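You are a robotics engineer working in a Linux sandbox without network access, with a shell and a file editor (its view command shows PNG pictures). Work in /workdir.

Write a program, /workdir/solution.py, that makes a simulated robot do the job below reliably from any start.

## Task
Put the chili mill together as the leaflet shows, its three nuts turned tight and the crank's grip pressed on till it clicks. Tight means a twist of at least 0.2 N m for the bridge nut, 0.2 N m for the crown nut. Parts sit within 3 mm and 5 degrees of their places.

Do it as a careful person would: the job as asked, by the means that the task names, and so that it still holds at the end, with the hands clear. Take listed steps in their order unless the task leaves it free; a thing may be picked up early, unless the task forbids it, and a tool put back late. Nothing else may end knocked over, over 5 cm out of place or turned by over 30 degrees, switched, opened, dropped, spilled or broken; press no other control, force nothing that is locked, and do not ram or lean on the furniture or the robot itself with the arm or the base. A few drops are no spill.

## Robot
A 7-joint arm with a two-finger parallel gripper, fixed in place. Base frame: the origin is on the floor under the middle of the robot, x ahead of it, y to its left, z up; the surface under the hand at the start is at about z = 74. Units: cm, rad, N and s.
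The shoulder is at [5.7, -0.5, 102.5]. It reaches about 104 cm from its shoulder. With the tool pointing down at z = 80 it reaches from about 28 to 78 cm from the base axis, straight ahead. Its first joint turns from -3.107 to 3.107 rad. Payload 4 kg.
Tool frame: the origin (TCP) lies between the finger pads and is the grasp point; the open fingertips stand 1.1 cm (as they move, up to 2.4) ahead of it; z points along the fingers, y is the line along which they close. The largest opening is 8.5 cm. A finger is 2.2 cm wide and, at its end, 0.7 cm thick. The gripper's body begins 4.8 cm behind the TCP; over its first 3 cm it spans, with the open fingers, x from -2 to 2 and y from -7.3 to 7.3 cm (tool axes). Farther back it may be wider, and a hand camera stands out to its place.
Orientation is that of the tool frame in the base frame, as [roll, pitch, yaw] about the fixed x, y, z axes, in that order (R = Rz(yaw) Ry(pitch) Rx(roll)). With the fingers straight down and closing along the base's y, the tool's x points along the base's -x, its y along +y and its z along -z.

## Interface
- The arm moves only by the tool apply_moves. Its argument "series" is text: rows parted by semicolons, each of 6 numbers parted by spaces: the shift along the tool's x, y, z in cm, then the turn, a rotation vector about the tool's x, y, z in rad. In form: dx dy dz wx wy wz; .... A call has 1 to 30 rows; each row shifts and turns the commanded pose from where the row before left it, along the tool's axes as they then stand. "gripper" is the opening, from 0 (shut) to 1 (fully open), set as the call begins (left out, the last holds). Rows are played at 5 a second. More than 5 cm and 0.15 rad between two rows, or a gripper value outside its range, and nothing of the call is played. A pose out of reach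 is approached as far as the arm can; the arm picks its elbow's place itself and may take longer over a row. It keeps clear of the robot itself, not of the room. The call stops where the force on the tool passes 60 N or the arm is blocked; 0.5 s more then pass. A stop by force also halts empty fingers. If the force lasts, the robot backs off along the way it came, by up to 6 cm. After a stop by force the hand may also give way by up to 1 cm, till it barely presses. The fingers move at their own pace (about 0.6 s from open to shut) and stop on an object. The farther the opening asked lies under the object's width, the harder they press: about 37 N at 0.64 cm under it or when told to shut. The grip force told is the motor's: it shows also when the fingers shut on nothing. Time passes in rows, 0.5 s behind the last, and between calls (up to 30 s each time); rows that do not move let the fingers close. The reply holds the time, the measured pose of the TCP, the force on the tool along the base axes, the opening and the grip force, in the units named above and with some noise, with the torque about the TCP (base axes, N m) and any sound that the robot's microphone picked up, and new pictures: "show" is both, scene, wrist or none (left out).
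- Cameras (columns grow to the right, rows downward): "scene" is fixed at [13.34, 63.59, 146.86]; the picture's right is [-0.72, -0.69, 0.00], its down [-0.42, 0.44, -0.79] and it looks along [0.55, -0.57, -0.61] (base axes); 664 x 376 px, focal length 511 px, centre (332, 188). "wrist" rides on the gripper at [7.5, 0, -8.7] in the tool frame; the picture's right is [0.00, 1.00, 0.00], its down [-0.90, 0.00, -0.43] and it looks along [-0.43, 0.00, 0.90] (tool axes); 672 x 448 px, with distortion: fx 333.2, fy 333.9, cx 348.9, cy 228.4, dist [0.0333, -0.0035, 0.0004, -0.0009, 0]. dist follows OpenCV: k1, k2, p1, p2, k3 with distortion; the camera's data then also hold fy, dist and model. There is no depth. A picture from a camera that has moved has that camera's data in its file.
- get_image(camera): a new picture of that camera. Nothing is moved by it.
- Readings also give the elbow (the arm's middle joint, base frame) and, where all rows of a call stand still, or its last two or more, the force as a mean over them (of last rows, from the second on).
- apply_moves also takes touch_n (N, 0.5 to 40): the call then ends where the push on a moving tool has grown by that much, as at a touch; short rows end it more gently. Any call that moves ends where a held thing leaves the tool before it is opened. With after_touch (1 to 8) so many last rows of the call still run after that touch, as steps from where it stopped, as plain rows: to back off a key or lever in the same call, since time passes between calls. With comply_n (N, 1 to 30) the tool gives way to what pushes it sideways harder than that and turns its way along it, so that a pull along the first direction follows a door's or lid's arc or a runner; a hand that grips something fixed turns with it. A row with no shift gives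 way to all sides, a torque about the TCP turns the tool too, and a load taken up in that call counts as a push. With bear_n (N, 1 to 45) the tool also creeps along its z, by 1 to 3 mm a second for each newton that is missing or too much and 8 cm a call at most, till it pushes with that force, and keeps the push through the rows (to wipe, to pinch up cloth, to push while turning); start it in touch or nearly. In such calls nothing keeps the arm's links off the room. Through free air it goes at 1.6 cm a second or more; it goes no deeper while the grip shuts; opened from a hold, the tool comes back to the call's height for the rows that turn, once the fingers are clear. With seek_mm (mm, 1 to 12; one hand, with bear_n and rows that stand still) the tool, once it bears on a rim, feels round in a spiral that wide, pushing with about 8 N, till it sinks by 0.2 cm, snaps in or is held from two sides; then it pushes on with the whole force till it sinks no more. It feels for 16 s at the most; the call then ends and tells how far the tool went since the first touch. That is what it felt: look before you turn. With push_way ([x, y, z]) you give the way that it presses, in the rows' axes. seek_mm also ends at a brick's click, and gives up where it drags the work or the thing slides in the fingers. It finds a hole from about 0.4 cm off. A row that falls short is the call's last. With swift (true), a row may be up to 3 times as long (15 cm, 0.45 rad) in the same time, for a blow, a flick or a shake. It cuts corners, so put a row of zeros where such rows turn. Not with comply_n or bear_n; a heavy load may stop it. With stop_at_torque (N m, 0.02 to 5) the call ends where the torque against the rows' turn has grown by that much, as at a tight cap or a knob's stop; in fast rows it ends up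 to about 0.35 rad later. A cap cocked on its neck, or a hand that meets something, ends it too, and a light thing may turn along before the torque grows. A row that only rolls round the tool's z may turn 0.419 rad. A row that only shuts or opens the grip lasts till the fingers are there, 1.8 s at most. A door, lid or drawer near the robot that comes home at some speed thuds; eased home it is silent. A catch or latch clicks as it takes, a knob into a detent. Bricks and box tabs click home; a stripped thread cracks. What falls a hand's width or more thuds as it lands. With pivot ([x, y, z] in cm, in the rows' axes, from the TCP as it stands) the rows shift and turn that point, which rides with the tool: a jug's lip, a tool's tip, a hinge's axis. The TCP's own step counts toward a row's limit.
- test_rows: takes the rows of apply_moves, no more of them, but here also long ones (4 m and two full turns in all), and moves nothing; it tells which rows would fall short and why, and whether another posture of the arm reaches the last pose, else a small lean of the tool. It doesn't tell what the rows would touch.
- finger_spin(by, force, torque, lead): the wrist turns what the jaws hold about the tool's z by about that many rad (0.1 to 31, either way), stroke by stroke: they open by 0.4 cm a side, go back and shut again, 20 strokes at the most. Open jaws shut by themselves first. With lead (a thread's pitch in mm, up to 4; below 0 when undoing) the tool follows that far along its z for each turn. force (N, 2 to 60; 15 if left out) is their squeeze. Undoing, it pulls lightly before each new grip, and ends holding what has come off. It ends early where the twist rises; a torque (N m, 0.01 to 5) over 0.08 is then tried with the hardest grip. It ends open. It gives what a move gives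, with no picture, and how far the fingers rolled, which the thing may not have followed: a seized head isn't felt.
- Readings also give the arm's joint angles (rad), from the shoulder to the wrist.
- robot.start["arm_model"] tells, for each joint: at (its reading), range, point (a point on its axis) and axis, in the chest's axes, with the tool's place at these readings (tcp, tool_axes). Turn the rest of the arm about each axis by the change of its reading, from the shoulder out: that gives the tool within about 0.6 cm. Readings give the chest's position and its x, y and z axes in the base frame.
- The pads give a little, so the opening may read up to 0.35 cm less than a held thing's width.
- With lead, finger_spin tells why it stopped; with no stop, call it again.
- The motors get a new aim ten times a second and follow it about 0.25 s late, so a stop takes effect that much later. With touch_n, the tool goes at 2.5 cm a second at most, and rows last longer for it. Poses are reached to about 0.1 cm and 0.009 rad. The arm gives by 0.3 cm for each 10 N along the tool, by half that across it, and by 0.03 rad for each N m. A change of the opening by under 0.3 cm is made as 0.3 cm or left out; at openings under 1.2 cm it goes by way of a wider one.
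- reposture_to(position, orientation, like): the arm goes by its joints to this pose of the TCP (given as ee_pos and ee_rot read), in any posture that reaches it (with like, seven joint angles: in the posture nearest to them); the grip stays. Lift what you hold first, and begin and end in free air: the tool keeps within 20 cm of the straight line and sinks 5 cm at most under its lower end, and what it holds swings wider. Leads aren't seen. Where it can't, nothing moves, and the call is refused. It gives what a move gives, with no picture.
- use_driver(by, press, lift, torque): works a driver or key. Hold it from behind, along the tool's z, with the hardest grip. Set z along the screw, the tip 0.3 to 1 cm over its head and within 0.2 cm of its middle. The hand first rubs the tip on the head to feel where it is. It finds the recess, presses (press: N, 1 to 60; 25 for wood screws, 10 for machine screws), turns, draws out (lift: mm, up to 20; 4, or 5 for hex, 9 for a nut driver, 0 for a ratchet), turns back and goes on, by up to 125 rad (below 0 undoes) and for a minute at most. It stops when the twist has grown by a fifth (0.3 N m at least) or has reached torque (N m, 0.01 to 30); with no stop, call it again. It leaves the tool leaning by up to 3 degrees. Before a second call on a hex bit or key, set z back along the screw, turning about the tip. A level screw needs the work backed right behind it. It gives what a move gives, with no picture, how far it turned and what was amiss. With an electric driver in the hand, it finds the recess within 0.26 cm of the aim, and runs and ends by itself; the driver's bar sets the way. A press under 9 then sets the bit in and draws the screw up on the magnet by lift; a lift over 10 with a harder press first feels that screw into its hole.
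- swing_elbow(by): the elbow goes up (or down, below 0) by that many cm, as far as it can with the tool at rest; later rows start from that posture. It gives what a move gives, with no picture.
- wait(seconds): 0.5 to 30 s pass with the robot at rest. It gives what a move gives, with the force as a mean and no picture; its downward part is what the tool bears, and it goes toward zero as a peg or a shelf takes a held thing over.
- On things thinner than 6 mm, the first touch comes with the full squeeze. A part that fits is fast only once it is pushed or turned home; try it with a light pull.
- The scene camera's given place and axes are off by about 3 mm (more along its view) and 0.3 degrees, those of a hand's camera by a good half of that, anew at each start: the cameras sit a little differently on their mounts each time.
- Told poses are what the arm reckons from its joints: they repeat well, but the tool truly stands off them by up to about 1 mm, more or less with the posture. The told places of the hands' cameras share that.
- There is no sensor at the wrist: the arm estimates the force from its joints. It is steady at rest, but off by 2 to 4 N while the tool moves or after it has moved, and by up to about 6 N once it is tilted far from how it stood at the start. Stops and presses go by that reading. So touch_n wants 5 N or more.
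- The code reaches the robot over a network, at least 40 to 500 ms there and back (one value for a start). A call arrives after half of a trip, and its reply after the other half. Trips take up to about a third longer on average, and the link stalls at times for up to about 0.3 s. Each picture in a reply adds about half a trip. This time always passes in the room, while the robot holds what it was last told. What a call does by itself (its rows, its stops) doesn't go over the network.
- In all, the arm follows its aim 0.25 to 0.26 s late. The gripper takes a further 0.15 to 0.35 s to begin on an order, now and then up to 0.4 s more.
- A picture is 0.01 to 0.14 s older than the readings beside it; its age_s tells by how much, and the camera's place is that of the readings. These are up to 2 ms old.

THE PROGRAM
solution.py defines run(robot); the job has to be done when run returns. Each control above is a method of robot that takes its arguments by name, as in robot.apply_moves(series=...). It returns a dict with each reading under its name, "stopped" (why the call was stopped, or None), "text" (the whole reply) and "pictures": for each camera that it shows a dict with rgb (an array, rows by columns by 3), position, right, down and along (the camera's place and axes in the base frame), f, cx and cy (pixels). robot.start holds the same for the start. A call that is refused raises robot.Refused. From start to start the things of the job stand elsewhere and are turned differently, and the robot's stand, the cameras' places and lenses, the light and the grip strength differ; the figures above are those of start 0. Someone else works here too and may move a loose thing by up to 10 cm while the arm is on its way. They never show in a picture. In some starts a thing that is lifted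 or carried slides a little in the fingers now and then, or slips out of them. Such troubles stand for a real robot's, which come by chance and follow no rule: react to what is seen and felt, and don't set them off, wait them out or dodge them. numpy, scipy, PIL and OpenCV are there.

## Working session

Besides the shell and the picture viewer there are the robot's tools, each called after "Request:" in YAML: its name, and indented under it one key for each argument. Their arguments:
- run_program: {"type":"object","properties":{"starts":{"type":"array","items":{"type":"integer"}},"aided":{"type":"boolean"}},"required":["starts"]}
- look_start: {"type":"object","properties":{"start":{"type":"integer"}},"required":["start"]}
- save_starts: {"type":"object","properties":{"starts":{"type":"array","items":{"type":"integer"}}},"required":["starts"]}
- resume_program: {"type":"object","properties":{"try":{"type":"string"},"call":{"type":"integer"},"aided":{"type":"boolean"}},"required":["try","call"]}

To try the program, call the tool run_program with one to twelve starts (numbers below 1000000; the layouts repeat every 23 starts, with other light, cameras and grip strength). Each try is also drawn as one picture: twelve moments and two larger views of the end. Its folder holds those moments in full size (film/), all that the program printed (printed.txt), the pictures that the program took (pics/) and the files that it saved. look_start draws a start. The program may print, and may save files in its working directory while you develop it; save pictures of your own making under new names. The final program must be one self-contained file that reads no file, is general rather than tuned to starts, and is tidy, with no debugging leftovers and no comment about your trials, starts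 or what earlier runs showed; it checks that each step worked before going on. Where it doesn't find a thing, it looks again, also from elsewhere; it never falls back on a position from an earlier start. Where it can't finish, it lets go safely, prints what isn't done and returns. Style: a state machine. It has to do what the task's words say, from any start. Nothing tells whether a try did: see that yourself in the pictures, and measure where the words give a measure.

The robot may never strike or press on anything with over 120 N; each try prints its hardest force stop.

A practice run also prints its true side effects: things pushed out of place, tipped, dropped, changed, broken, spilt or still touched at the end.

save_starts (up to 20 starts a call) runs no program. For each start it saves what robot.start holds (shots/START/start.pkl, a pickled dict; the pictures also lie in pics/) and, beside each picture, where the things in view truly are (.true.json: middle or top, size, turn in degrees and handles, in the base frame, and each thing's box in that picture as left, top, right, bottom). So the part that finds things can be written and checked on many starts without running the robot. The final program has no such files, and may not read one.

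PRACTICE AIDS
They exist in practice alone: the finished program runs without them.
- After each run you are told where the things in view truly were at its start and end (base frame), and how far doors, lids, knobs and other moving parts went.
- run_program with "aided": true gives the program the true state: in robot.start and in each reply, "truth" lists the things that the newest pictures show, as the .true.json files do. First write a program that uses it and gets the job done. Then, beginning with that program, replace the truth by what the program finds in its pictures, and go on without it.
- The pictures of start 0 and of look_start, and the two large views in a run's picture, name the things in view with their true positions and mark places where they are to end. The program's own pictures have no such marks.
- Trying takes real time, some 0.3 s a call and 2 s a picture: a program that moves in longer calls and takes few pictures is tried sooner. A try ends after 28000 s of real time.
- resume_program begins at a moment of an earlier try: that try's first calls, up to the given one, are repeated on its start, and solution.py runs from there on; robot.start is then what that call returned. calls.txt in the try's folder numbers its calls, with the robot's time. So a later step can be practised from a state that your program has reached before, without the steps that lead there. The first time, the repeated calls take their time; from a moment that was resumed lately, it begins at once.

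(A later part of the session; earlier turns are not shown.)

Request:
run_program:
  starts: [0,1,2,3,5,6,8,10,12,15,18,20]
  aided: true

```text
start 0: the program ran to its end; ended at 1624 s after 856 calls; force stops 0; side effects: none; picture: runs/015_start0/film.png
truly, at the start (base frame, cm): mill case middle [67.2, -0.8, 84.3], turned -90.0 degrees; spice till middle [45.6, 4.6, 75.5], turned 1.0 degrees; cone burr middle [68.7, 13.2, 76.8], turned -90.0 degrees; ring burr middle [74.0, 22.3, 76.2], turned 62.0 degrees; spacer sleeve middle [54.1, 30.1, 75.7], turned -58.0 degrees; mill hopper middle [72.9, 33.4, 76.9], turned -98.0 degrees; mill bridge middle [76.7, -21.3, 76.6], turned -90.0 degrees; thrust washer middle [60.7, -26.8, 76.2], turned -90.0 degrees; setting collar middle [46.6, -29.3, 74.5], turned 47.0 degrees; mill crank middle [69.2, -19.7, 77.0], turned -90.0 degrees; bridge nut middle [44.4, -11.3, 74.7], turned 30.0 degrees; bridge nut middle [58.0, -16.3, 75.9], turned 87.0 degrees; crown nut middle [44.3, -16.3, 75.1], turned 166.0 degrees; crank grip middle [54.3, -9.8, 76.6], turned -146.0 degrees
truly, at the end (base frame, cm): mill case middle [67.2, -0.8, 84.3], turned -90.0 degrees; spice till middle [68.1, -0.7, 78.2], turned -90.0 degrees; cone burr middle [69.8, -0.8, 83.3], turned -102.0 degrees; ring burr middle [69.6, -0.8, 82.7], turned 137.0 degrees; spacer sleeve middle [69.7, -0.7, 86.6], turned 4.0 degrees; mill hopper middle [69.6, -0.8, 85.3], turned -39.0 degrees; mill bridge middle [69.7, -0.8, 88.9], turned -89.0 degrees; thrust washer middle [60.7, -26.8, 76.2], turned -90.0 degrees; setting collar middle [46.6, -29.3, 74.5], turned 47.0 degrees; mill crank middle [69.2, -19.7, 77.0], turned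 -90.0 degrees; bridge nut middle [44.4, -11.3, 74.7], turned 30.0 degrees; bridge nut middle [58.0, -16.3, 75.9], turned 87.0 degrees; crown nut middle [44.3, -16.3, 75.1], turned 166.0 degrees; crank grip middle [54.5, -10.1, 76.6], turned -58.0 degrees; mill board middle [65.2, -0.8, 75.2], turned -90.0 degrees

start 1: the program ran to its end; ended at 2179 s after 1119 calls; force stops 0; side effects: none; picture: runs/015_start1/film.png
truly, at the start (base frame, cm): mill case middle [62.1, 14.2, 84.3], turned -90.0 degrees; spice till middle [41.1, 25.9, 76.2], turned -11.0 degrees; cone burr middle [56.0, 45.6, 76.2], turned -140.0 degrees; ring burr middle [71.3, 30.2, 76.2], turned 40.0 degrees; spacer sleeve middle [55.3, 28.1, 76.9], turned 36.0 degrees; mill hopper middle [65.4, 41.2, 78.1], turned 83.0 degrees; mill bridge middle [71.7, -6.3, 76.6], turned -90.0 degrees; thrust washer middle [55.7, -11.8, 76.2], turned -90.0 degrees; setting collar middle [43.2, -8.7, 75.3], turned 35.0 degrees; mill crank middle [64.2, -4.1, 76.6], turned -2.0 degrees; bridge nut middle [45.1, -18.0, 74.7], turned 1.0 degrees; bridge nut middle [50.1, -14.7, 75.9], turned -135.0 degrees; crown nut middle [48.1, 14.9, 76.3], turned 10.0 degrees; crank grip middle [41.1, 4.5, 75.4], turned -151.0 degrees; mill board middle [60.2, 14.2, 75.2], turned -90.0 degrees
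truly, at the end (base frame, cm): mill case middle [62.2, 14.2, 84.3], turned -90.0 degrees; spice till middle [63.0, 14.3, 78.2], turned -90.0 degrees; cone burr middle [64.8, 14.2, 83.3], turned 134.0 degrees; ring burr middle [64.7, 14.2, 82.7], turned -75.0 degrees; spacer sleeve middle [64.7, 14.2, 86.6], turned -27.0 degrees; mill hopper middle [64.6, 14.2, 85.3], turned -41.0 degrees; mill bridge middle [64.7, 14.1, 88.9], turned 90.0 degrees; setting collar middle [64.7, 14.3, 90.3], turned -48.0 degrees; mill crank middle [67.2, 11.2, 92.6], turned -51.0 degrees; bridge nut middle [64.7, 8.5, 90.6], turned 167.0 degrees; bridge nut middle [64.7, 19.9, 90.6], turned 20.0 degrees; crown nut middle [64.7, 14.2, 93.5], turned -36.0 degrees; crank grip middle [41.1, 4.5, 75.4], turned -151.0 degrees; mill board middle [60.2, 14.2, 75.2], turned -90.0 degrees; leaflet middle [88.0, 40.5, 87.3], turned -88.0 degrees

start 2: the program ran to its end; ended at 2637 s after 1325 calls; force stops 0; side effects: none; picture: runs/015_start2/film.png
truly, at the start (base frame, cm): mill case middle [67.2, -10.8, 84.3], turned -90.0 degrees; spice till middle [48.2, 5.6, 76.5], turned -13.0 degrees; cone burr middle [61.3, 21.0, 76.1], turned 29.0 degrees; ring burr middle [71.8, 3.9, 76.2], turned 89.0 degrees; spacer sleeve middle [56.5, 17.1, 76.9], turned -173.0 degrees; mill hopper middle [73.7, 22.4, 77.5], turned -173.0 degrees; mill bridge middle [76.7, -31.3, 76.6], turned -90.0 degrees; thrust washer middle [60.7, -36.8, 76.2], turned -90.0 degrees; setting collar middle [51.6, -29.7, 75.7], turned 140.0 degrees; mill crank middle [67.5, -24.9, 76.6], turned 58.0 degrees; bridge nut middle [53.1, -10.4, 75.9], turned 118.0 degrees; bridge nut middle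 [45.5, -30.8, 74.7], turned -145.0 degrees; crown nut middle [45.7, -11.8, 75.1], turned -65.0 degrees; crank grip middle [51.8, -16.9, 76.6], turned 95.0 degrees
truly, at the end (base frame, cm): mill case middle [66.0, -10.3, 84.3], turned -84.0 degrees; spice till middle [66.8, -10.1, 78.2], turned -84.0 degrees; cone burr middle [68.5, -10.1, 83.3], turned -52.0 degrees; ring burr middle [68.4, -10.1, 82.7], turned 10.0 degrees; spacer sleeve middle [68.5, -10.1, 86.6], turned 89.0 degrees; mill hopper middle [68.5, -10.1, 85.3], turned 178.0 degrees; mill bridge middle [68.5, -10.1, 88.9], turned -85.0 degrees; setting collar middle [68.6, -10.1, 90.3], turned -87.0 degrees; mill crank middle [68.9, -14.0, 92.5], turned -85.0 degrees; bridge nut middle [67.9, -4.4, 90.6], turned -160.0 degrees; bridge nut middle [69.1, -15.7, 90.6], turned -148.0 degrees; crown nut middle [68.5, -10.1, 93.5], turned -96.0 degrees; crank grip middle [51.6, -16.5, 76.6], turned 108.0 degrees; mill board middle [65.2, -10.8, 75.2], turned -90.0 degrees

start 3: the program ran to its end; ended at 2690 s after 1337 calls; force stops 0; side effects: none; picture: runs/015_start3/film.png
truly, at the start (base frame, cm): mill case middle [62.8, -11.2, 84.3], turned 6.0 degrees; spice till middle [44.6, 8.9, 76.7], turned -40.0 degrees; cone burr middle [63.1, 4.8, 76.8], turned -108.0 degrees; ring burr middle [71.2, 3.7, 76.2], turned -90.0 degrees; spacer sleeve middle [49.8, -6.1, 76.9], turned 122.0 degrees; mill hopper middle [69.0, 22.6, 76.9], turned -150.0 degrees; mill bridge middle [71.7, -31.3, 76.6], turned -90.0 degrees; thrust washer middle [55.7, -36.8, 76.2], turned -90.0 degrees; setting collar middle [53.0, -47.2, 74.5], turned -17.0 degrees; mill crank middle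 [76.8, -38.3, 75.9], turned -99.0 degrees; bridge nut middle [39.2, -30.1, 74.7], turned 36.0 degrees; bridge nut middle [42.8, -23.3, 74.7], turned 102.0 degrees; crown nut middle [48.6, -17.8, 76.3], turned -172.0 degrees; crank grip middle [41.5, -2.8, 75.4], turned -70.0 degrees; mill board middle [60.2, -10.8, 75.2], turned -90.0 degrees
truly, at the end (base frame, cm): mill case middle [62.8, -11.2, 84.3], turned 6.0 degrees; spice till middle [62.6, -10.3, 78.2], turned 6.0 degrees; cone burr middle [62.5, -8.7, 83.3], turned 166.0 degrees; ring burr middle [62.5, -8.7, 82.7], turned 4.0 degrees; spacer sleeve middle [62.6, -8.7, 86.6], turned -165.0 degrees; mill hopper middle [62.5, -8.6, 85.3], turned -72.0 degrees; mill bridge middle [62.6, -8.6, 88.9], turned 6.0 degrees; setting collar middle [62.6, -8.7, 90.3], turned 19.0 degrees; mill crank middle [79.5, -39.5, 74.9], turned -97.0 degrees; bridge nut middle [56.8, -9.3, 90.6], turned 65.0 degrees; bridge nut middle [68.2, -8.1, 90.6], turned 172.0 degrees; crown nut middle [48.6, -17.8, 76.3], turned -172.0 degrees; crank grip middle [41.5, -2.8, 75.4], turned -70.0 degrees; mill board middle [60.2, -10.8, 75.2], turned -90.0 degrees

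start 5: the program ran to its end; ended at 2013 s after 927 calls; force stops 0; side effects: none; picture: runs/015_start5/film.png
truly, at the start (base frame, cm): mill case middle [74.9, 21.5, 84.1], turned 180.0 degrees; spice till middle [40.2, 35.2, 76.2], turned -146.0 degrees; cone burr middle [62.5, 28.5, 76.8], turned 124.0 degrees; ring burr middle [70.9, 35.9, 76.2], turned 98.0 degrees; spacer sleeve middle [46.3, 52.0, 76.9], turned 5.0 degrees; mill hopper middle [59.8, 38.1, 78.1], turned -68.0 degrees; mill bridge middle [71.7, 3.7, 76.6], turned -90.0 degrees; thrust washer middle [55.7, -1.8, 76.2], turned -90.0 degrees; setting collar middle [48.0, 15.8, 75.7], turned -37.0 degrees; mill crank middle [59.3, -9.9, 75.4], turned 166.0 degrees; bridge nut middle [47.1, 24.5, 75.9], turned 166.0 degrees; bridge nut middle [52.9, 23.6, 75.9], turned 18.0 degrees; crown nut middle [50.3, 7.2, 76.3], turned 25.0 degrees; crank grip middle [37.3, -2.8, 75.4], turned -28.0 degrees; mill board middle [60.2, 24.2, 75.2], turned -90.0 degrees
truly, at the end (base frame, cm): mill case middle [65.5, 19.2, 84.9], turned 133.0 degrees; spice till middle [71.9, 25.1, 78.8], turned 134.0 degrees; cone burr middle [53.2, 28.3, 76.8], turned 141.0 degrees; ring burr middle [70.8, 35.9, 76.2], turned 97.0 degrees; spacer sleeve middle [46.2, 52.0, 76.9], turned 5.0 degrees; mill hopper middle [59.7, 38.1, 78.1], turned -68.0 degrees; mill bridge middle [71.6, 3.2, 76.6], turned -80.0 degrees; thrust washer middle [55.7, -1.8, 76.2], turned -90.0 degrees; setting collar middle [47.9, 15.8, 75.7], turned -37.0 degrees; mill crank middle [59.3, -9.9, 75.4], turned 166.0 degrees; bridge nut middle [47.0, 24.5, 75.9], turned 165.0 degrees; bridge nut middle [52.8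, 23.6, 75.9], turned 18.0 degrees; crown nut middle [50.2, 7.2, 76.3], turned 25.0 degrees; crank grip middle [37.3, -2.8, 75.4], turned -28.0 degrees; mill board middle [60.1, 24.2, 75.2], turned -90.0 degrees; leaflet middle [87.1, 53.2, 87.3], turned -90.0 degrees

start 6: the program ran to its end; ended at 1132 s after 394 calls; force stops 0; side effects: none; picture: runs/015_start6/film.png
truly, at the start (base frame, cm): mill case middle [62.2, -5.8, 84.3], turned -90.0 degrees; spice till middle [41.7, -10.7, 76.3], turned -64.0 degrees; cone burr middle [74.9, -2.5, 76.8], turned -114.0 degrees; ring burr middle [56.4, 12.5, 76.2], turned 122.0 degrees; spacer sleeve middle [54.4, 18.4, 76.9], turned -179.0 degrees; mill hopper middle [66.2, 24.1, 78.1], turned 170.0 degrees; mill bridge middle [71.7, -26.3, 76.6], turned -90.0 degrees; thrust washer middle [55.7, -31.8, 76.2], turned -90.0 degrees; setting collar middle [54.2, -17.6, 75.7], turned 38.0 degrees; mill crank middle [56.1, -40.1, 75.4], turned 168.0 degrees; bridge nut middle [46.9, 8.8, 75.9], turned 177.0 degrees; bridge nut middle [49.1, -3.1, 75.9], turned -86.0 degrees; crown nut middle [48.3, -27.5, 76.3], turned 42.0 degrees; crank grip middle [39.1, -36.1, 75.4], turned 30.0 degrees; mill board middle [60.2, -5.8, 75.2], turned -90.0 degrees
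truly, at the end (base frame, cm): mill case middle [62.2, -5.8, 84.3], turned -90.0 degrees; spice till middle [63.1, -5.9, 78.2], turned -90.0 degrees; cone burr middle [64.7, -5.8, 83.3], turned -157.0 degrees; ring burr middle [64.7, -5.8, 82.7], turned 54.0 degrees; spacer sleeve middle [64.6, -5.8, 86.6], turned 138.0 degrees; mill hopper middle [64.7, -5.8, 85.3], turned 145.0 degrees; mill bridge middle [64.7, -5.7, 88.9], turned -90.0 degrees; setting collar middle [64.7, -5.7, 90.3], turned 24.0 degrees; mill crank middle [67.3, -8.7, 92.6], turned -48.0 degrees; bridge nut middle [64.7, -0.1, 90.6], turned -123.0 degrees; bridge nut middle [64.7, -11.5, 90.6], turned -105.0 degrees; crown nut middle [64.7, -5.8, 93.5], turned 94.0 degrees; crank grip middle [70.0, -11.7, 94.4], turned 57.0 degrees; mill board middle [60.2, -5.8, 75.2], turned -90.0 degrees

start 8: the program ran to its end; ended at 1989 s after 883 calls; force stops 0; side effects: none; picture: runs/015_start8/film.png
truly, at the start (base frame, cm): mill case middle [39.8, -55.1, 84.3], turned -135.0 degrees; spice till middle [41.3, -26.1, 76.5], turned 16.0 degrees; cone burr middle [55.9, -33.5, 76.8], turned -31.0 degrees; ring burr middle [50.1, -47.5, 76.2], turned 138.0 degrees; spacer sleeve middle [26.6, -37.6, 75.7], turned -40.0 degrees; mill hopper middle [63.9, -37.8, 78.1], turned 37.0 degrees; mill bridge middle [32.1, -76.4, 76.6], turned -135.0 degrees; thrust washer middle [16.9, -68.9, 76.2], turned -135.0 degrees; setting collar middle [3.4, -69.7, 74.5], turned -113.0 degrees; mill crank middle [23.1, -68.1, 76.6], turned 48.0 degrees; bridge nut middle [28.5, -43.6, 75.9], turned 129.0 degrees; bridge nut middle [20.0, -47.9, 75.3], turned -135.0 degrees;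 crown nut middle [10.0, -75.2, 75.1], turned -111.0 degrees; crank grip middle [14.4, -57.0, 76.6], turned -39.0 degrees
truly, at the end (base frame, cm): mill case middle [39.9, -55.2, 84.3], turned -135.0 degrees; spice till middle [40.6, -55.7, 78.2], turned -135.0 degrees; cone burr middle [41.7, -57.0, 83.3], turned -41.0 degrees; ring burr middle [41.6, -57.0, 82.7], turned 140.0 degrees; spacer sleeve middle [41.6, -57.0, 86.6], turned -29.0 degrees; mill hopper middle [41.6, -57.0, 85.3], turned -3.0 degrees; mill bridge middle [41.6, -57.0, 88.9], turned -135.0 degrees; setting collar middle [3.4, -69.7, 74.5], turned -113.0 degrees; mill crank middle [23.1, -68.1, 76.6], turned 48.0 degrees; bridge nut middle [45.7, -52.9, 90.6], turned 126.0 degrees; mill board middle [38.5, -53.7, 75.2], turned -135.0 degrees

start 10: the program ran to its end; ended at 2439 s after 1307 calls; force stops 0; side effects: none; picture: runs/015_start10/film.png
truly, at the start (base frame, cm): mill case middle [62.2, -25.8, 84.3], turned -90.0 degrees; spice till middle [45.5, -18.5, 76.7], turned -90.0 degrees; cone burr middle [61.9, -8.3, 76.8], turned -136.0 degrees; ring burr middle [69.7, -4.7, 76.2], turned 174.0 degrees; spacer sleeve middle [41.3, -4.1, 74.8], turned 93.0 degrees; mill hopper middle [60.8, 6.3, 77.6], turned -17.0 degrees; mill bridge middle [71.7, -46.3, 76.6], turned -90.0 degrees; thrust washer middle [55.7, -51.8, 76.2], turned -90.0 degrees; setting collar middle [44.8, -37.9, 75.7], turned 135.0 degrees; mill crank middle [62.8, -47.0, 77.0], turned -62.0 degrees; bridge nut middle [52.2, -43.9, 75.9], turned 121.0 degrees; bridge nut middle [47.2, -27.1, 75.9], turned 36.0 degrees; crown nut middle [42.0, -50.1, 75.1], turned -27.0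 degrees; crank grip middle [46.2, -45.1, 76.6], turned 25.0 degrees; mill board middle [60.2, -25.8, 75.2], turned -90.0 degrees
truly, at the end (base frame, cm): mill case middle [63.3, -23.1, 84.3], turned -73.0 degrees; spice till middle [63.7, -22.8, 78.2], turned -73.0 degrees; cone burr middle [65.7, -22.4, 83.3], turned -102.0 degrees; ring burr middle [65.7, -22.3, 82.7], turned 100.0 degrees; spacer sleeve middle [65.7, -22.3, 86.6], turned 63.0 degrees; mill hopper middle [65.6, -22.4, 85.3], turned -124.0 degrees; mill bridge middle [65.7, -22.3, 88.9], turned -72.0 degrees; setting collar middle [65.7, -22.3, 90.3], turned -151.0 degrees; mill crank middle [68.8, -24.7, 92.6], turned -38.0 degrees; bridge nut middle [64.0, -16.9, 90.6], turned 59.0 degrees; bridge nut middle [67.4, -27.8, 90.6], turned -50.0 degrees; crown nut middle [65.7, -22.3, 93.5], turned -157.0 degrees; crank grip middle [46.1, -44.7, 76.6], turned 98.0 degrees; mill board middle [60.2, -25.8, 75.2], turned -90.0 degrees

start 12: the program ran to its end; ended at 2618 s after 1377 calls; force stops 1, the hardest at 71 N; side effects: none; picture: runs/015_start12/film.png
truly, at the start (base frame, cm): mill case middle [62.2, -15.8, 84.3], turned -90.0 degrees; spice till middle [42.3, 8.7, 76.3], turned -174.0 degrees; cone burr middle [75.4, -11.1, 76.8], turned -6.0 degrees; ring burr middle [71.2, -1.3, 76.2], turned -90.0 degrees; spacer sleeve middle [48.9, -15.1, 76.9], turned 117.0 degrees; mill hopper middle [61.8, 13.5, 78.1], turned -159.0 degrees; mill bridge middle [71.7, -36.3, 76.6], turned -90.0 degrees; thrust washer middle [55.7, -41.8, 76.2], turned -90.0 degrees; setting collar middle [48.0, -33.6, 75.7], turned -124.0 degrees; mill crank middle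 [62.4, -46.3, 76.2], turned -136.0 degrees; bridge nut middle [52.0, -47.7, 74.7], turned -137.0 degrees; bridge nut middle [49.2, -25.1, 75.9], turned -122.0 degrees; crown nut middle [40.5, -16.7, 75.1], turned -5.0 degrees; crank grip middle [40.1, -33.6, 75.4], turned 2.0 degrees; mill board middle [60.2, -15.8, 75.2], turned -90.0 degrees
truly, at the end (base frame, cm): mill case middle [61.9, -2.5, 84.3], turned -14.0 degrees; spice till middle [62.0, -1.6, 78.2], turned -14.0 degrees; cone burr middle [62.6, -0.1, 83.3], turned 153.0 degrees; ring burr middle [62.5, 0.0, 82.7], turned 94.0 degrees; spacer sleeve middle [62.6, -0.1, 86.6], turned 24.0 degrees; mill hopper middle [62.5, 0.0, 85.3], turned -122.0 degrees; mill bridge middle [62.6, 0.0, 88.9], turned 166.0 degrees; setting collar middle [62.5, 0.0, 90.3], turned -164.0 degrees; mill crank middle [60.7, 3.5, 92.4], turned 117.0 degrees; bridge nut middle [68.1, -1.5, 90.6], turned 97.0 degrees; bridge nut middle [57.0, 1.3, 90.6], turned 63.0 degrees; crown nut middle [62.5, -0.1, 94.2], turned 82.0 degrees; crank grip middle [40.1, -33.6, 75.4], turned 2.0 degrees; mill board middle [60.0, -15.7, 75.2], turned -90.0 degrees

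start 15: the program ran to its end; ended at 2416 s after 1097 calls; force stops 0; side effects: none; picture: runs/015_start15/film.png
truly, at the start (base frame, cm): mill case middle [67.8, -11.1, 84.3], turned 103.0 degrees; spice till middle [51.9, -5.2, 76.7], turned -16.0 degrees; cone burr middle [61.4, 15.9, 76.8], turned 141.0 degrees; ring burr middle [76.2, 3.7, 76.2], turned -90.0 degrees; spacer sleeve middle [47.4, 13.8, 74.8], turned 88.0 degrees; mill hopper middle [73.9, 16.1, 78.1], turned -147.0 degrees; mill bridge middle [76.7, -31.3, 76.6], turned -90.0 degrees; thrust washer middle [60.7, -36.8, 76.2], turned -90.0 degrees; setting collar middle [51.1, -23.8, 75.7], turned 168.0 degrees; mill crank middle [69.5, -33.7, 77.0], turned 115.0 degrees; bridge nut middle [52.0, -30.8, 75.9], turned -74.0 degrees; bridge nut middle [48.1, -40.9, 75.0], turned 72.0 degrees; crown nut middle [45.8, -21.0, 75.1], turned 179.0 degrees; crank grip middle [50.1, -46.0, 75.4], turned -80.0 degrees
truly, at the end (base frame, cm): mill case middle [66.0, -10.6, 84.3], turned 107.0 degrees; cone burr middle [63.5, -11.3, 83.3], turned 112.0 degrees; ring burr middle [63.5, -11.3, 82.7], turned -158.0 degrees; spacer sleeve middle [63.5, -11.3, 86.7], turned 17.0 degrees; mill hopper middle [63.4, -11.2, 85.3], turned -160.0 degrees; mill bridge middle [63.6, -11.3, 88.9], turned -73.0 degrees; setting collar middle [63.6, -11.2, 90.3], turned -160.0 degrees; mill crank middle [60.4, -13.7, 92.6], turned -143.0 degrees; bridge nut middle [65.2, -16.8, 90.6], turned 33.0 degrees; bridge nut middle [61.9, -5.9, 90.6], turned -167.0 degrees; crown nut middle [63.6, -11.3, 93.5], turned -92.0 degrees; mill board middle [65.0, -10.6, 75.2], turned -90.0 degrees

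start 18: the program ran to its end; ended at 2652 s after 1300 calls; force stops 0; side effects: none; picture: runs/015_start18/film.png
truly, at the start (base frame, cm): mill case middle [62.1, 4.2, 84.3], turned -90.0 degrees; spice till middle [43.8, 14.0, 76.7], turned 47.0 degrees; cone burr middle [63.3, 15.9, 76.8], turned -70.0 degrees; ring burr middle [71.2, 18.7, 76.2], turned -90.0 degrees; spacer sleeve middle [51.6, 22.8, 76.9], turned -22.0 degrees; mill hopper middle [65.8, 32.3, 78.1], turned 39.0 degrees; mill bridge middle [71.7, -16.3, 76.6], turned -90.0 degrees; thrust washer middle [55.7, -21.8, 76.2], turned -90.0 degrees; setting collar middle [46.9, -11.5, 75.7], turned 134.0 degrees; mill crank middle [64.2, -29.2, 75.4], turned -162.0 degrees; bridge nut middle [39.5, -16.1, 74.7], turned -124.0 degrees; bridge nut middle [42.4, -1.6, 74.7], turned 127.0 degrees; crown nut middle [49.2, -5.5, 76.3], turned -11.0 degrees; crank grip middle [47.8, -34.3, 75.4], turned 62.0 degrees; mill board middle [60.2, 4.2, 75.2], turned -90.0 degrees
truly, at the end (base frame, cm): mill case middle [62.1, 4.2, 84.3], turned -90.0 degrees; spice till middle [63.1, 4.3, 78.2], turned -90.0 degrees; cone burr middle [64.7, 4.2, 83.3], turned -32.0 degrees; ring burr middle [64.7, 4.2, 82.7], turned -106.0 degrees; spacer sleeve middle [64.8, 4.2, 86.6], turned 70.0 degrees; mill hopper middle [64.5, 4.2, 85.3], turned 117.0 degrees; mill bridge middle [64.7, 4.2, 88.9], turned -90.0 degrees; setting collar middle [64.7, 4.2, 90.3], turned 42.0 degrees; mill crank middle [67.0, 0.9, 92.4], turned -55.0 degrees; bridge nut middle [64.7, -1.5, 90.6], turned -65.0 degrees; bridge nut middle [64.7, 9.9, 90.6], turned 108.0 degrees; crown nut middle [64.7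, 4.2, 94.2], turned 155.0 degrees; crank grip middle [47.8, -34.3, 75.4], turned 62.0 degrees; mill board middle [60.2, 4.2, 75.2], turned -90.0 degrees

start 20: the program ran to its end; ended at 3084 s after 1362 calls; force stops 0; side effects: none; picture: runs/015_start20/film.png
truly, at the start (base frame, cm): mill case middle [39.8, -55.1, 84.3], turned -135.0 degrees; spice till middle [27.3, -40.6, 76.5], turned 164.0 degrees; cone burr middle [47.0, -46.3, 76.8], turned -59.0 degrees; ring burr middle [55.6, -49.7, 76.2], turned 126.0 degrees; spacer sleeve middle [37.3, -37.4, 76.9], turned 103.0 degrees; mill hopper middle [53.9, -36.6, 78.1], turned 37.0 degrees; mill bridge middle [32.1, -76.4, 76.6], turned -135.0 degrees; thrust washer middle [16.9, -68.9, 76.2], turned -135.0 degrees; setting collar middle [5.3, -40.6, 74.5], turned 54.0 degrees; mill crank middle [19.9, -76.1, 76.3], turned -115.0 degrees; bridge nut middle [3.7, -65.0, 74.7], turned 83.0 degrees; bridge nut middle [17.1, -58.0, 75.9], turned -111.0 degrees; crown nut middle [20.8, -51.5, 76.3], turned 8.0 degrees; crank grip middle [11.3, -53.2, 75.4], turned 137.0 degrees; mill board middle [38.5, -53.7, 75.2], turned -135.0 degrees
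truly, at the end (base frame, cm): mill case middle [39.8, -55.2, 84.3], turned -135.0 degrees; spice till middle [40.4, -55.8, 78.2], turned -136.0 degrees; cone burr middle [41.6, -57.0, 83.3], turned 50.0 degrees; ring burr middle [41.7, -57.0, 82.7], turned 32.0 degrees; mill hopper middle [41.7, -57.1, 85.3], turned -88.0 degrees; mill bridge middle [41.7, -57.0, 88.9], turned -135.0 degrees; setting collar middle [41.7, -56.9, 90.3], turned -7.0 degrees; mill crank middle [40.8, -60.8, 92.6], turned -103.0 degrees; bridge nut middle [37.6, -61.0, 90.6], turned -130.0 degrees; bridge nut middle [45.7, -52.9, 90.6], turned -93.0 degrees; crown nut middle [41.6, -57.0, 93.5], turned 133.0 degrees; crank grip middle [11.3, -53.2, 75.4], turned 137.0 degrees; mill board middle [38.5, -53.8, 75.2], turned -135.0 degrees; leaflet middle [78.4, -52.1, 87.3], turned -135.0 degrees
```

```bash
cd /workdir && ls && wc -l src/*.py
```

```text
__pycache__
_quick.py
_res.py
build.sh
collect.py
dev.py
devwrap.py
e1.py
handeye.py
he0.npy
he_all.pkl
he_all.py
labels.py
lg.sh
lib0.py
m1.py
m2.py
m3.py
measure.py
names.py
net1.npz
net2.npz
pack.py
pics
poses.py
render.py
res.py
runs
sheet.py
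shots
shots.py
showlab.py
solution.py
src
start0
t1.py
t2.py
t3.py
t4.py
tp_a.log
tp_b.log
tplan.py
train
train.py
train1.log
train2.log
truth.py
ts_a.log
ts_b.log
tsurvey.py
v
   309 src/a_geom.py
    71 src/b_models.py
    54 src/c_hand.py
   177 src/d_camera.py
   168 src/e_fit.py
   128 src/f_arm.py
   123 src/g_room.py
   138 src/h_sight.py
   307 src/i_plan.py
   203 src/j_eyes.py
   354 src/k_job.py
   949 src/z_weights.py
  2981 total
```

```bash
cd /workdir && for d in runs/015_start*; do echo "== $d"; grep '!! TROUBLE' $d/log.txt | cut -c1-170 | head -8; done
```

```text
== runs/015_start0
!! TROUBLE the arm did not get there: stopped in row 4: the held thing left the tool; the commanded pose is now the measured one
!! TROUBLE the till does not go in
!! TROUBLE there is no place to set the till down
!! TROUBLE there is no place to set the till down
!! TROUBLE there is no place to set the till down
!! TROUBLE the till does not go in
!! TROUBLE the till does not go in
!! TROUBLE the till does not go in
== runs/015_start1
!! TROUBLE the crown does not go in
!! TROUBLE the crown does not get tight
!! TROUBLE the case could not be made out
!! TROUBLE the crown is not in sight
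!! TROUBLE the arm did not get there: out of reach
!! TROUBLE the arm did not get there: out of reach
!! TROUBLE the arm did not get there: out of reach
!! TROUBLE the arm did not get there: out of reach
== runs/015_start10
!! TROUBLE the arm did not get there: stopped in row 6: the held thing left the tool; the commanded pose is now the measured one
!! TROUBLE there is no free way for the hand
!! TROUBLE the arm did not get there: stopped in row 5: the arm was blocked; the commanded pose is now the measured one
!! TROUBLE the arm did not get there: stopped in row 6: the held thing left the tool; the commanded pose is now the measured one
!! TROUBLE the case could not be made out
!! TROUBLE the case could not be made out
!! TROUBLE the case could not be made out
!! TROUBLE the case could not be made out
== runs/015_start12
!! TROUBLE the crown does not go in
!! TROUBLE the arm did not get there: stopped in row 2: the arm was blocked; the commanded pose is now the measured one
!! TROUBLE the arm did not get there: stopped in row 14: the force on the tool passed its limit at 71 N (the readings are from after the stop); the commanded pose is now 
!! TROUBLE the case could not be made out
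!! TROUBLE the case could not be made out
!! TROUBLE the case could not be made out
!! TROUBLE the case could not be made out
!! TROUBLE the case could not be made out
== runs/015_start15
!! TROUBLE there is no free way for the hand
!! TROUBLE the crown is not in its seat
!! TROUBLE the case could not be made out
!! TROUBLE the case could not be made out
!! TROUBLE the arm did not get there: stopped in row 9: the arm was blocked; the commanded pose is now the measured one
!! TROUBLE the arm did not get there: stopped in row 4: the held thing left the tool; the commanded pose is now the measured one
!! TROUBLE the crown is not in sight
!! TROUBLE the crown is not in sight
== runs/015_start18
!! TROUBLE the arm did not get there: stopped in row 7: the held thing left the tool; the commanded pose is now the measured one
!! TROUBLE the case could not be made out
!! TROUBLE the case could not be made out
!! TROUBLE the arm did not get there: stopped in row 1: the held thing left the tool; the commanded pose is now the measured one
!! TROUBLE the arm did not get there: stopped in row 4: the held thing left the tool; the commanded pose is now the measured one
!! TROUBLE the case could not be made out
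!! TROUBLE the case could not be made out
!! TROUBLE the case could not be made out
== runs/015_start2
!! TROUBLE there is no free way for the hand
!! TROUBLE the crown is not in sight
!! TROUBLE the crown is not in sight
!! TROUBLE the crown is not in sight
!! TROUBLE the crown is not in sight
!! TROUBLE the case could not be made out
!! TROUBLE the crown is not in sight
!! TROUBLE the crown is not in sight
== runs/015_start20
!! TROUBLE there is no free way for the hand
!! TROUBLE the case could not be made out
!! TROUBLE the case could not be made out
!! TROUBLE the case could not be made out
!! TROUBLE the case could not be made out
!! TROUBLE the case could not be made out
!! TROUBLE the case could not be made out
!! TROUBLE the case could not be made out
== runs/015_start3
!! TROUBLE the mill is not where it was
!! TROUBLE the arm did not get there: stopped in row 4: the held thing left the tool; the commanded pose is now the measured one
!! TROUBLE the case could not be made out
!! TROUBLE the case could not be made out
!! TROUBLE there is no way to mount the crank
!! TROUBLE the case could not be made out
!! TROUBLE the case could not be made out
!! TROUBLE the case could not be made out
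== runs/015_start5
!! TROUBLE the cone is not where it was
!! TROUBLE the arm did not get there: stopped in row 4: the held thing left the tool; the commanded pose is now the measured one
!! TROUBLE the arm did not get there: stopped in row 4: the held thing left the tool; the commanded pose is now the measured one
!! TROUBLE the mill is not where it was
!! TROUBLE there is no place to set the till down
!! TROUBLE there is no place to set the till down
!! TROUBLE there is no place to set the till down
!! TROUBLE the mill is not where it was
== runs/015_start6
== runs/015_start8
!! TROUBLE the till does not go in
!! TROUBLE there is no place to set the till down
!! TROUBLE there is no place to set the till down
!! TROUBLE there is no place to set the till down
!! TROUBLE the till does not go in
!! TROUBLE the till does not go in
!! TROUBLE the till does not go in
!! TROUBLE the second nut is not where it was
```

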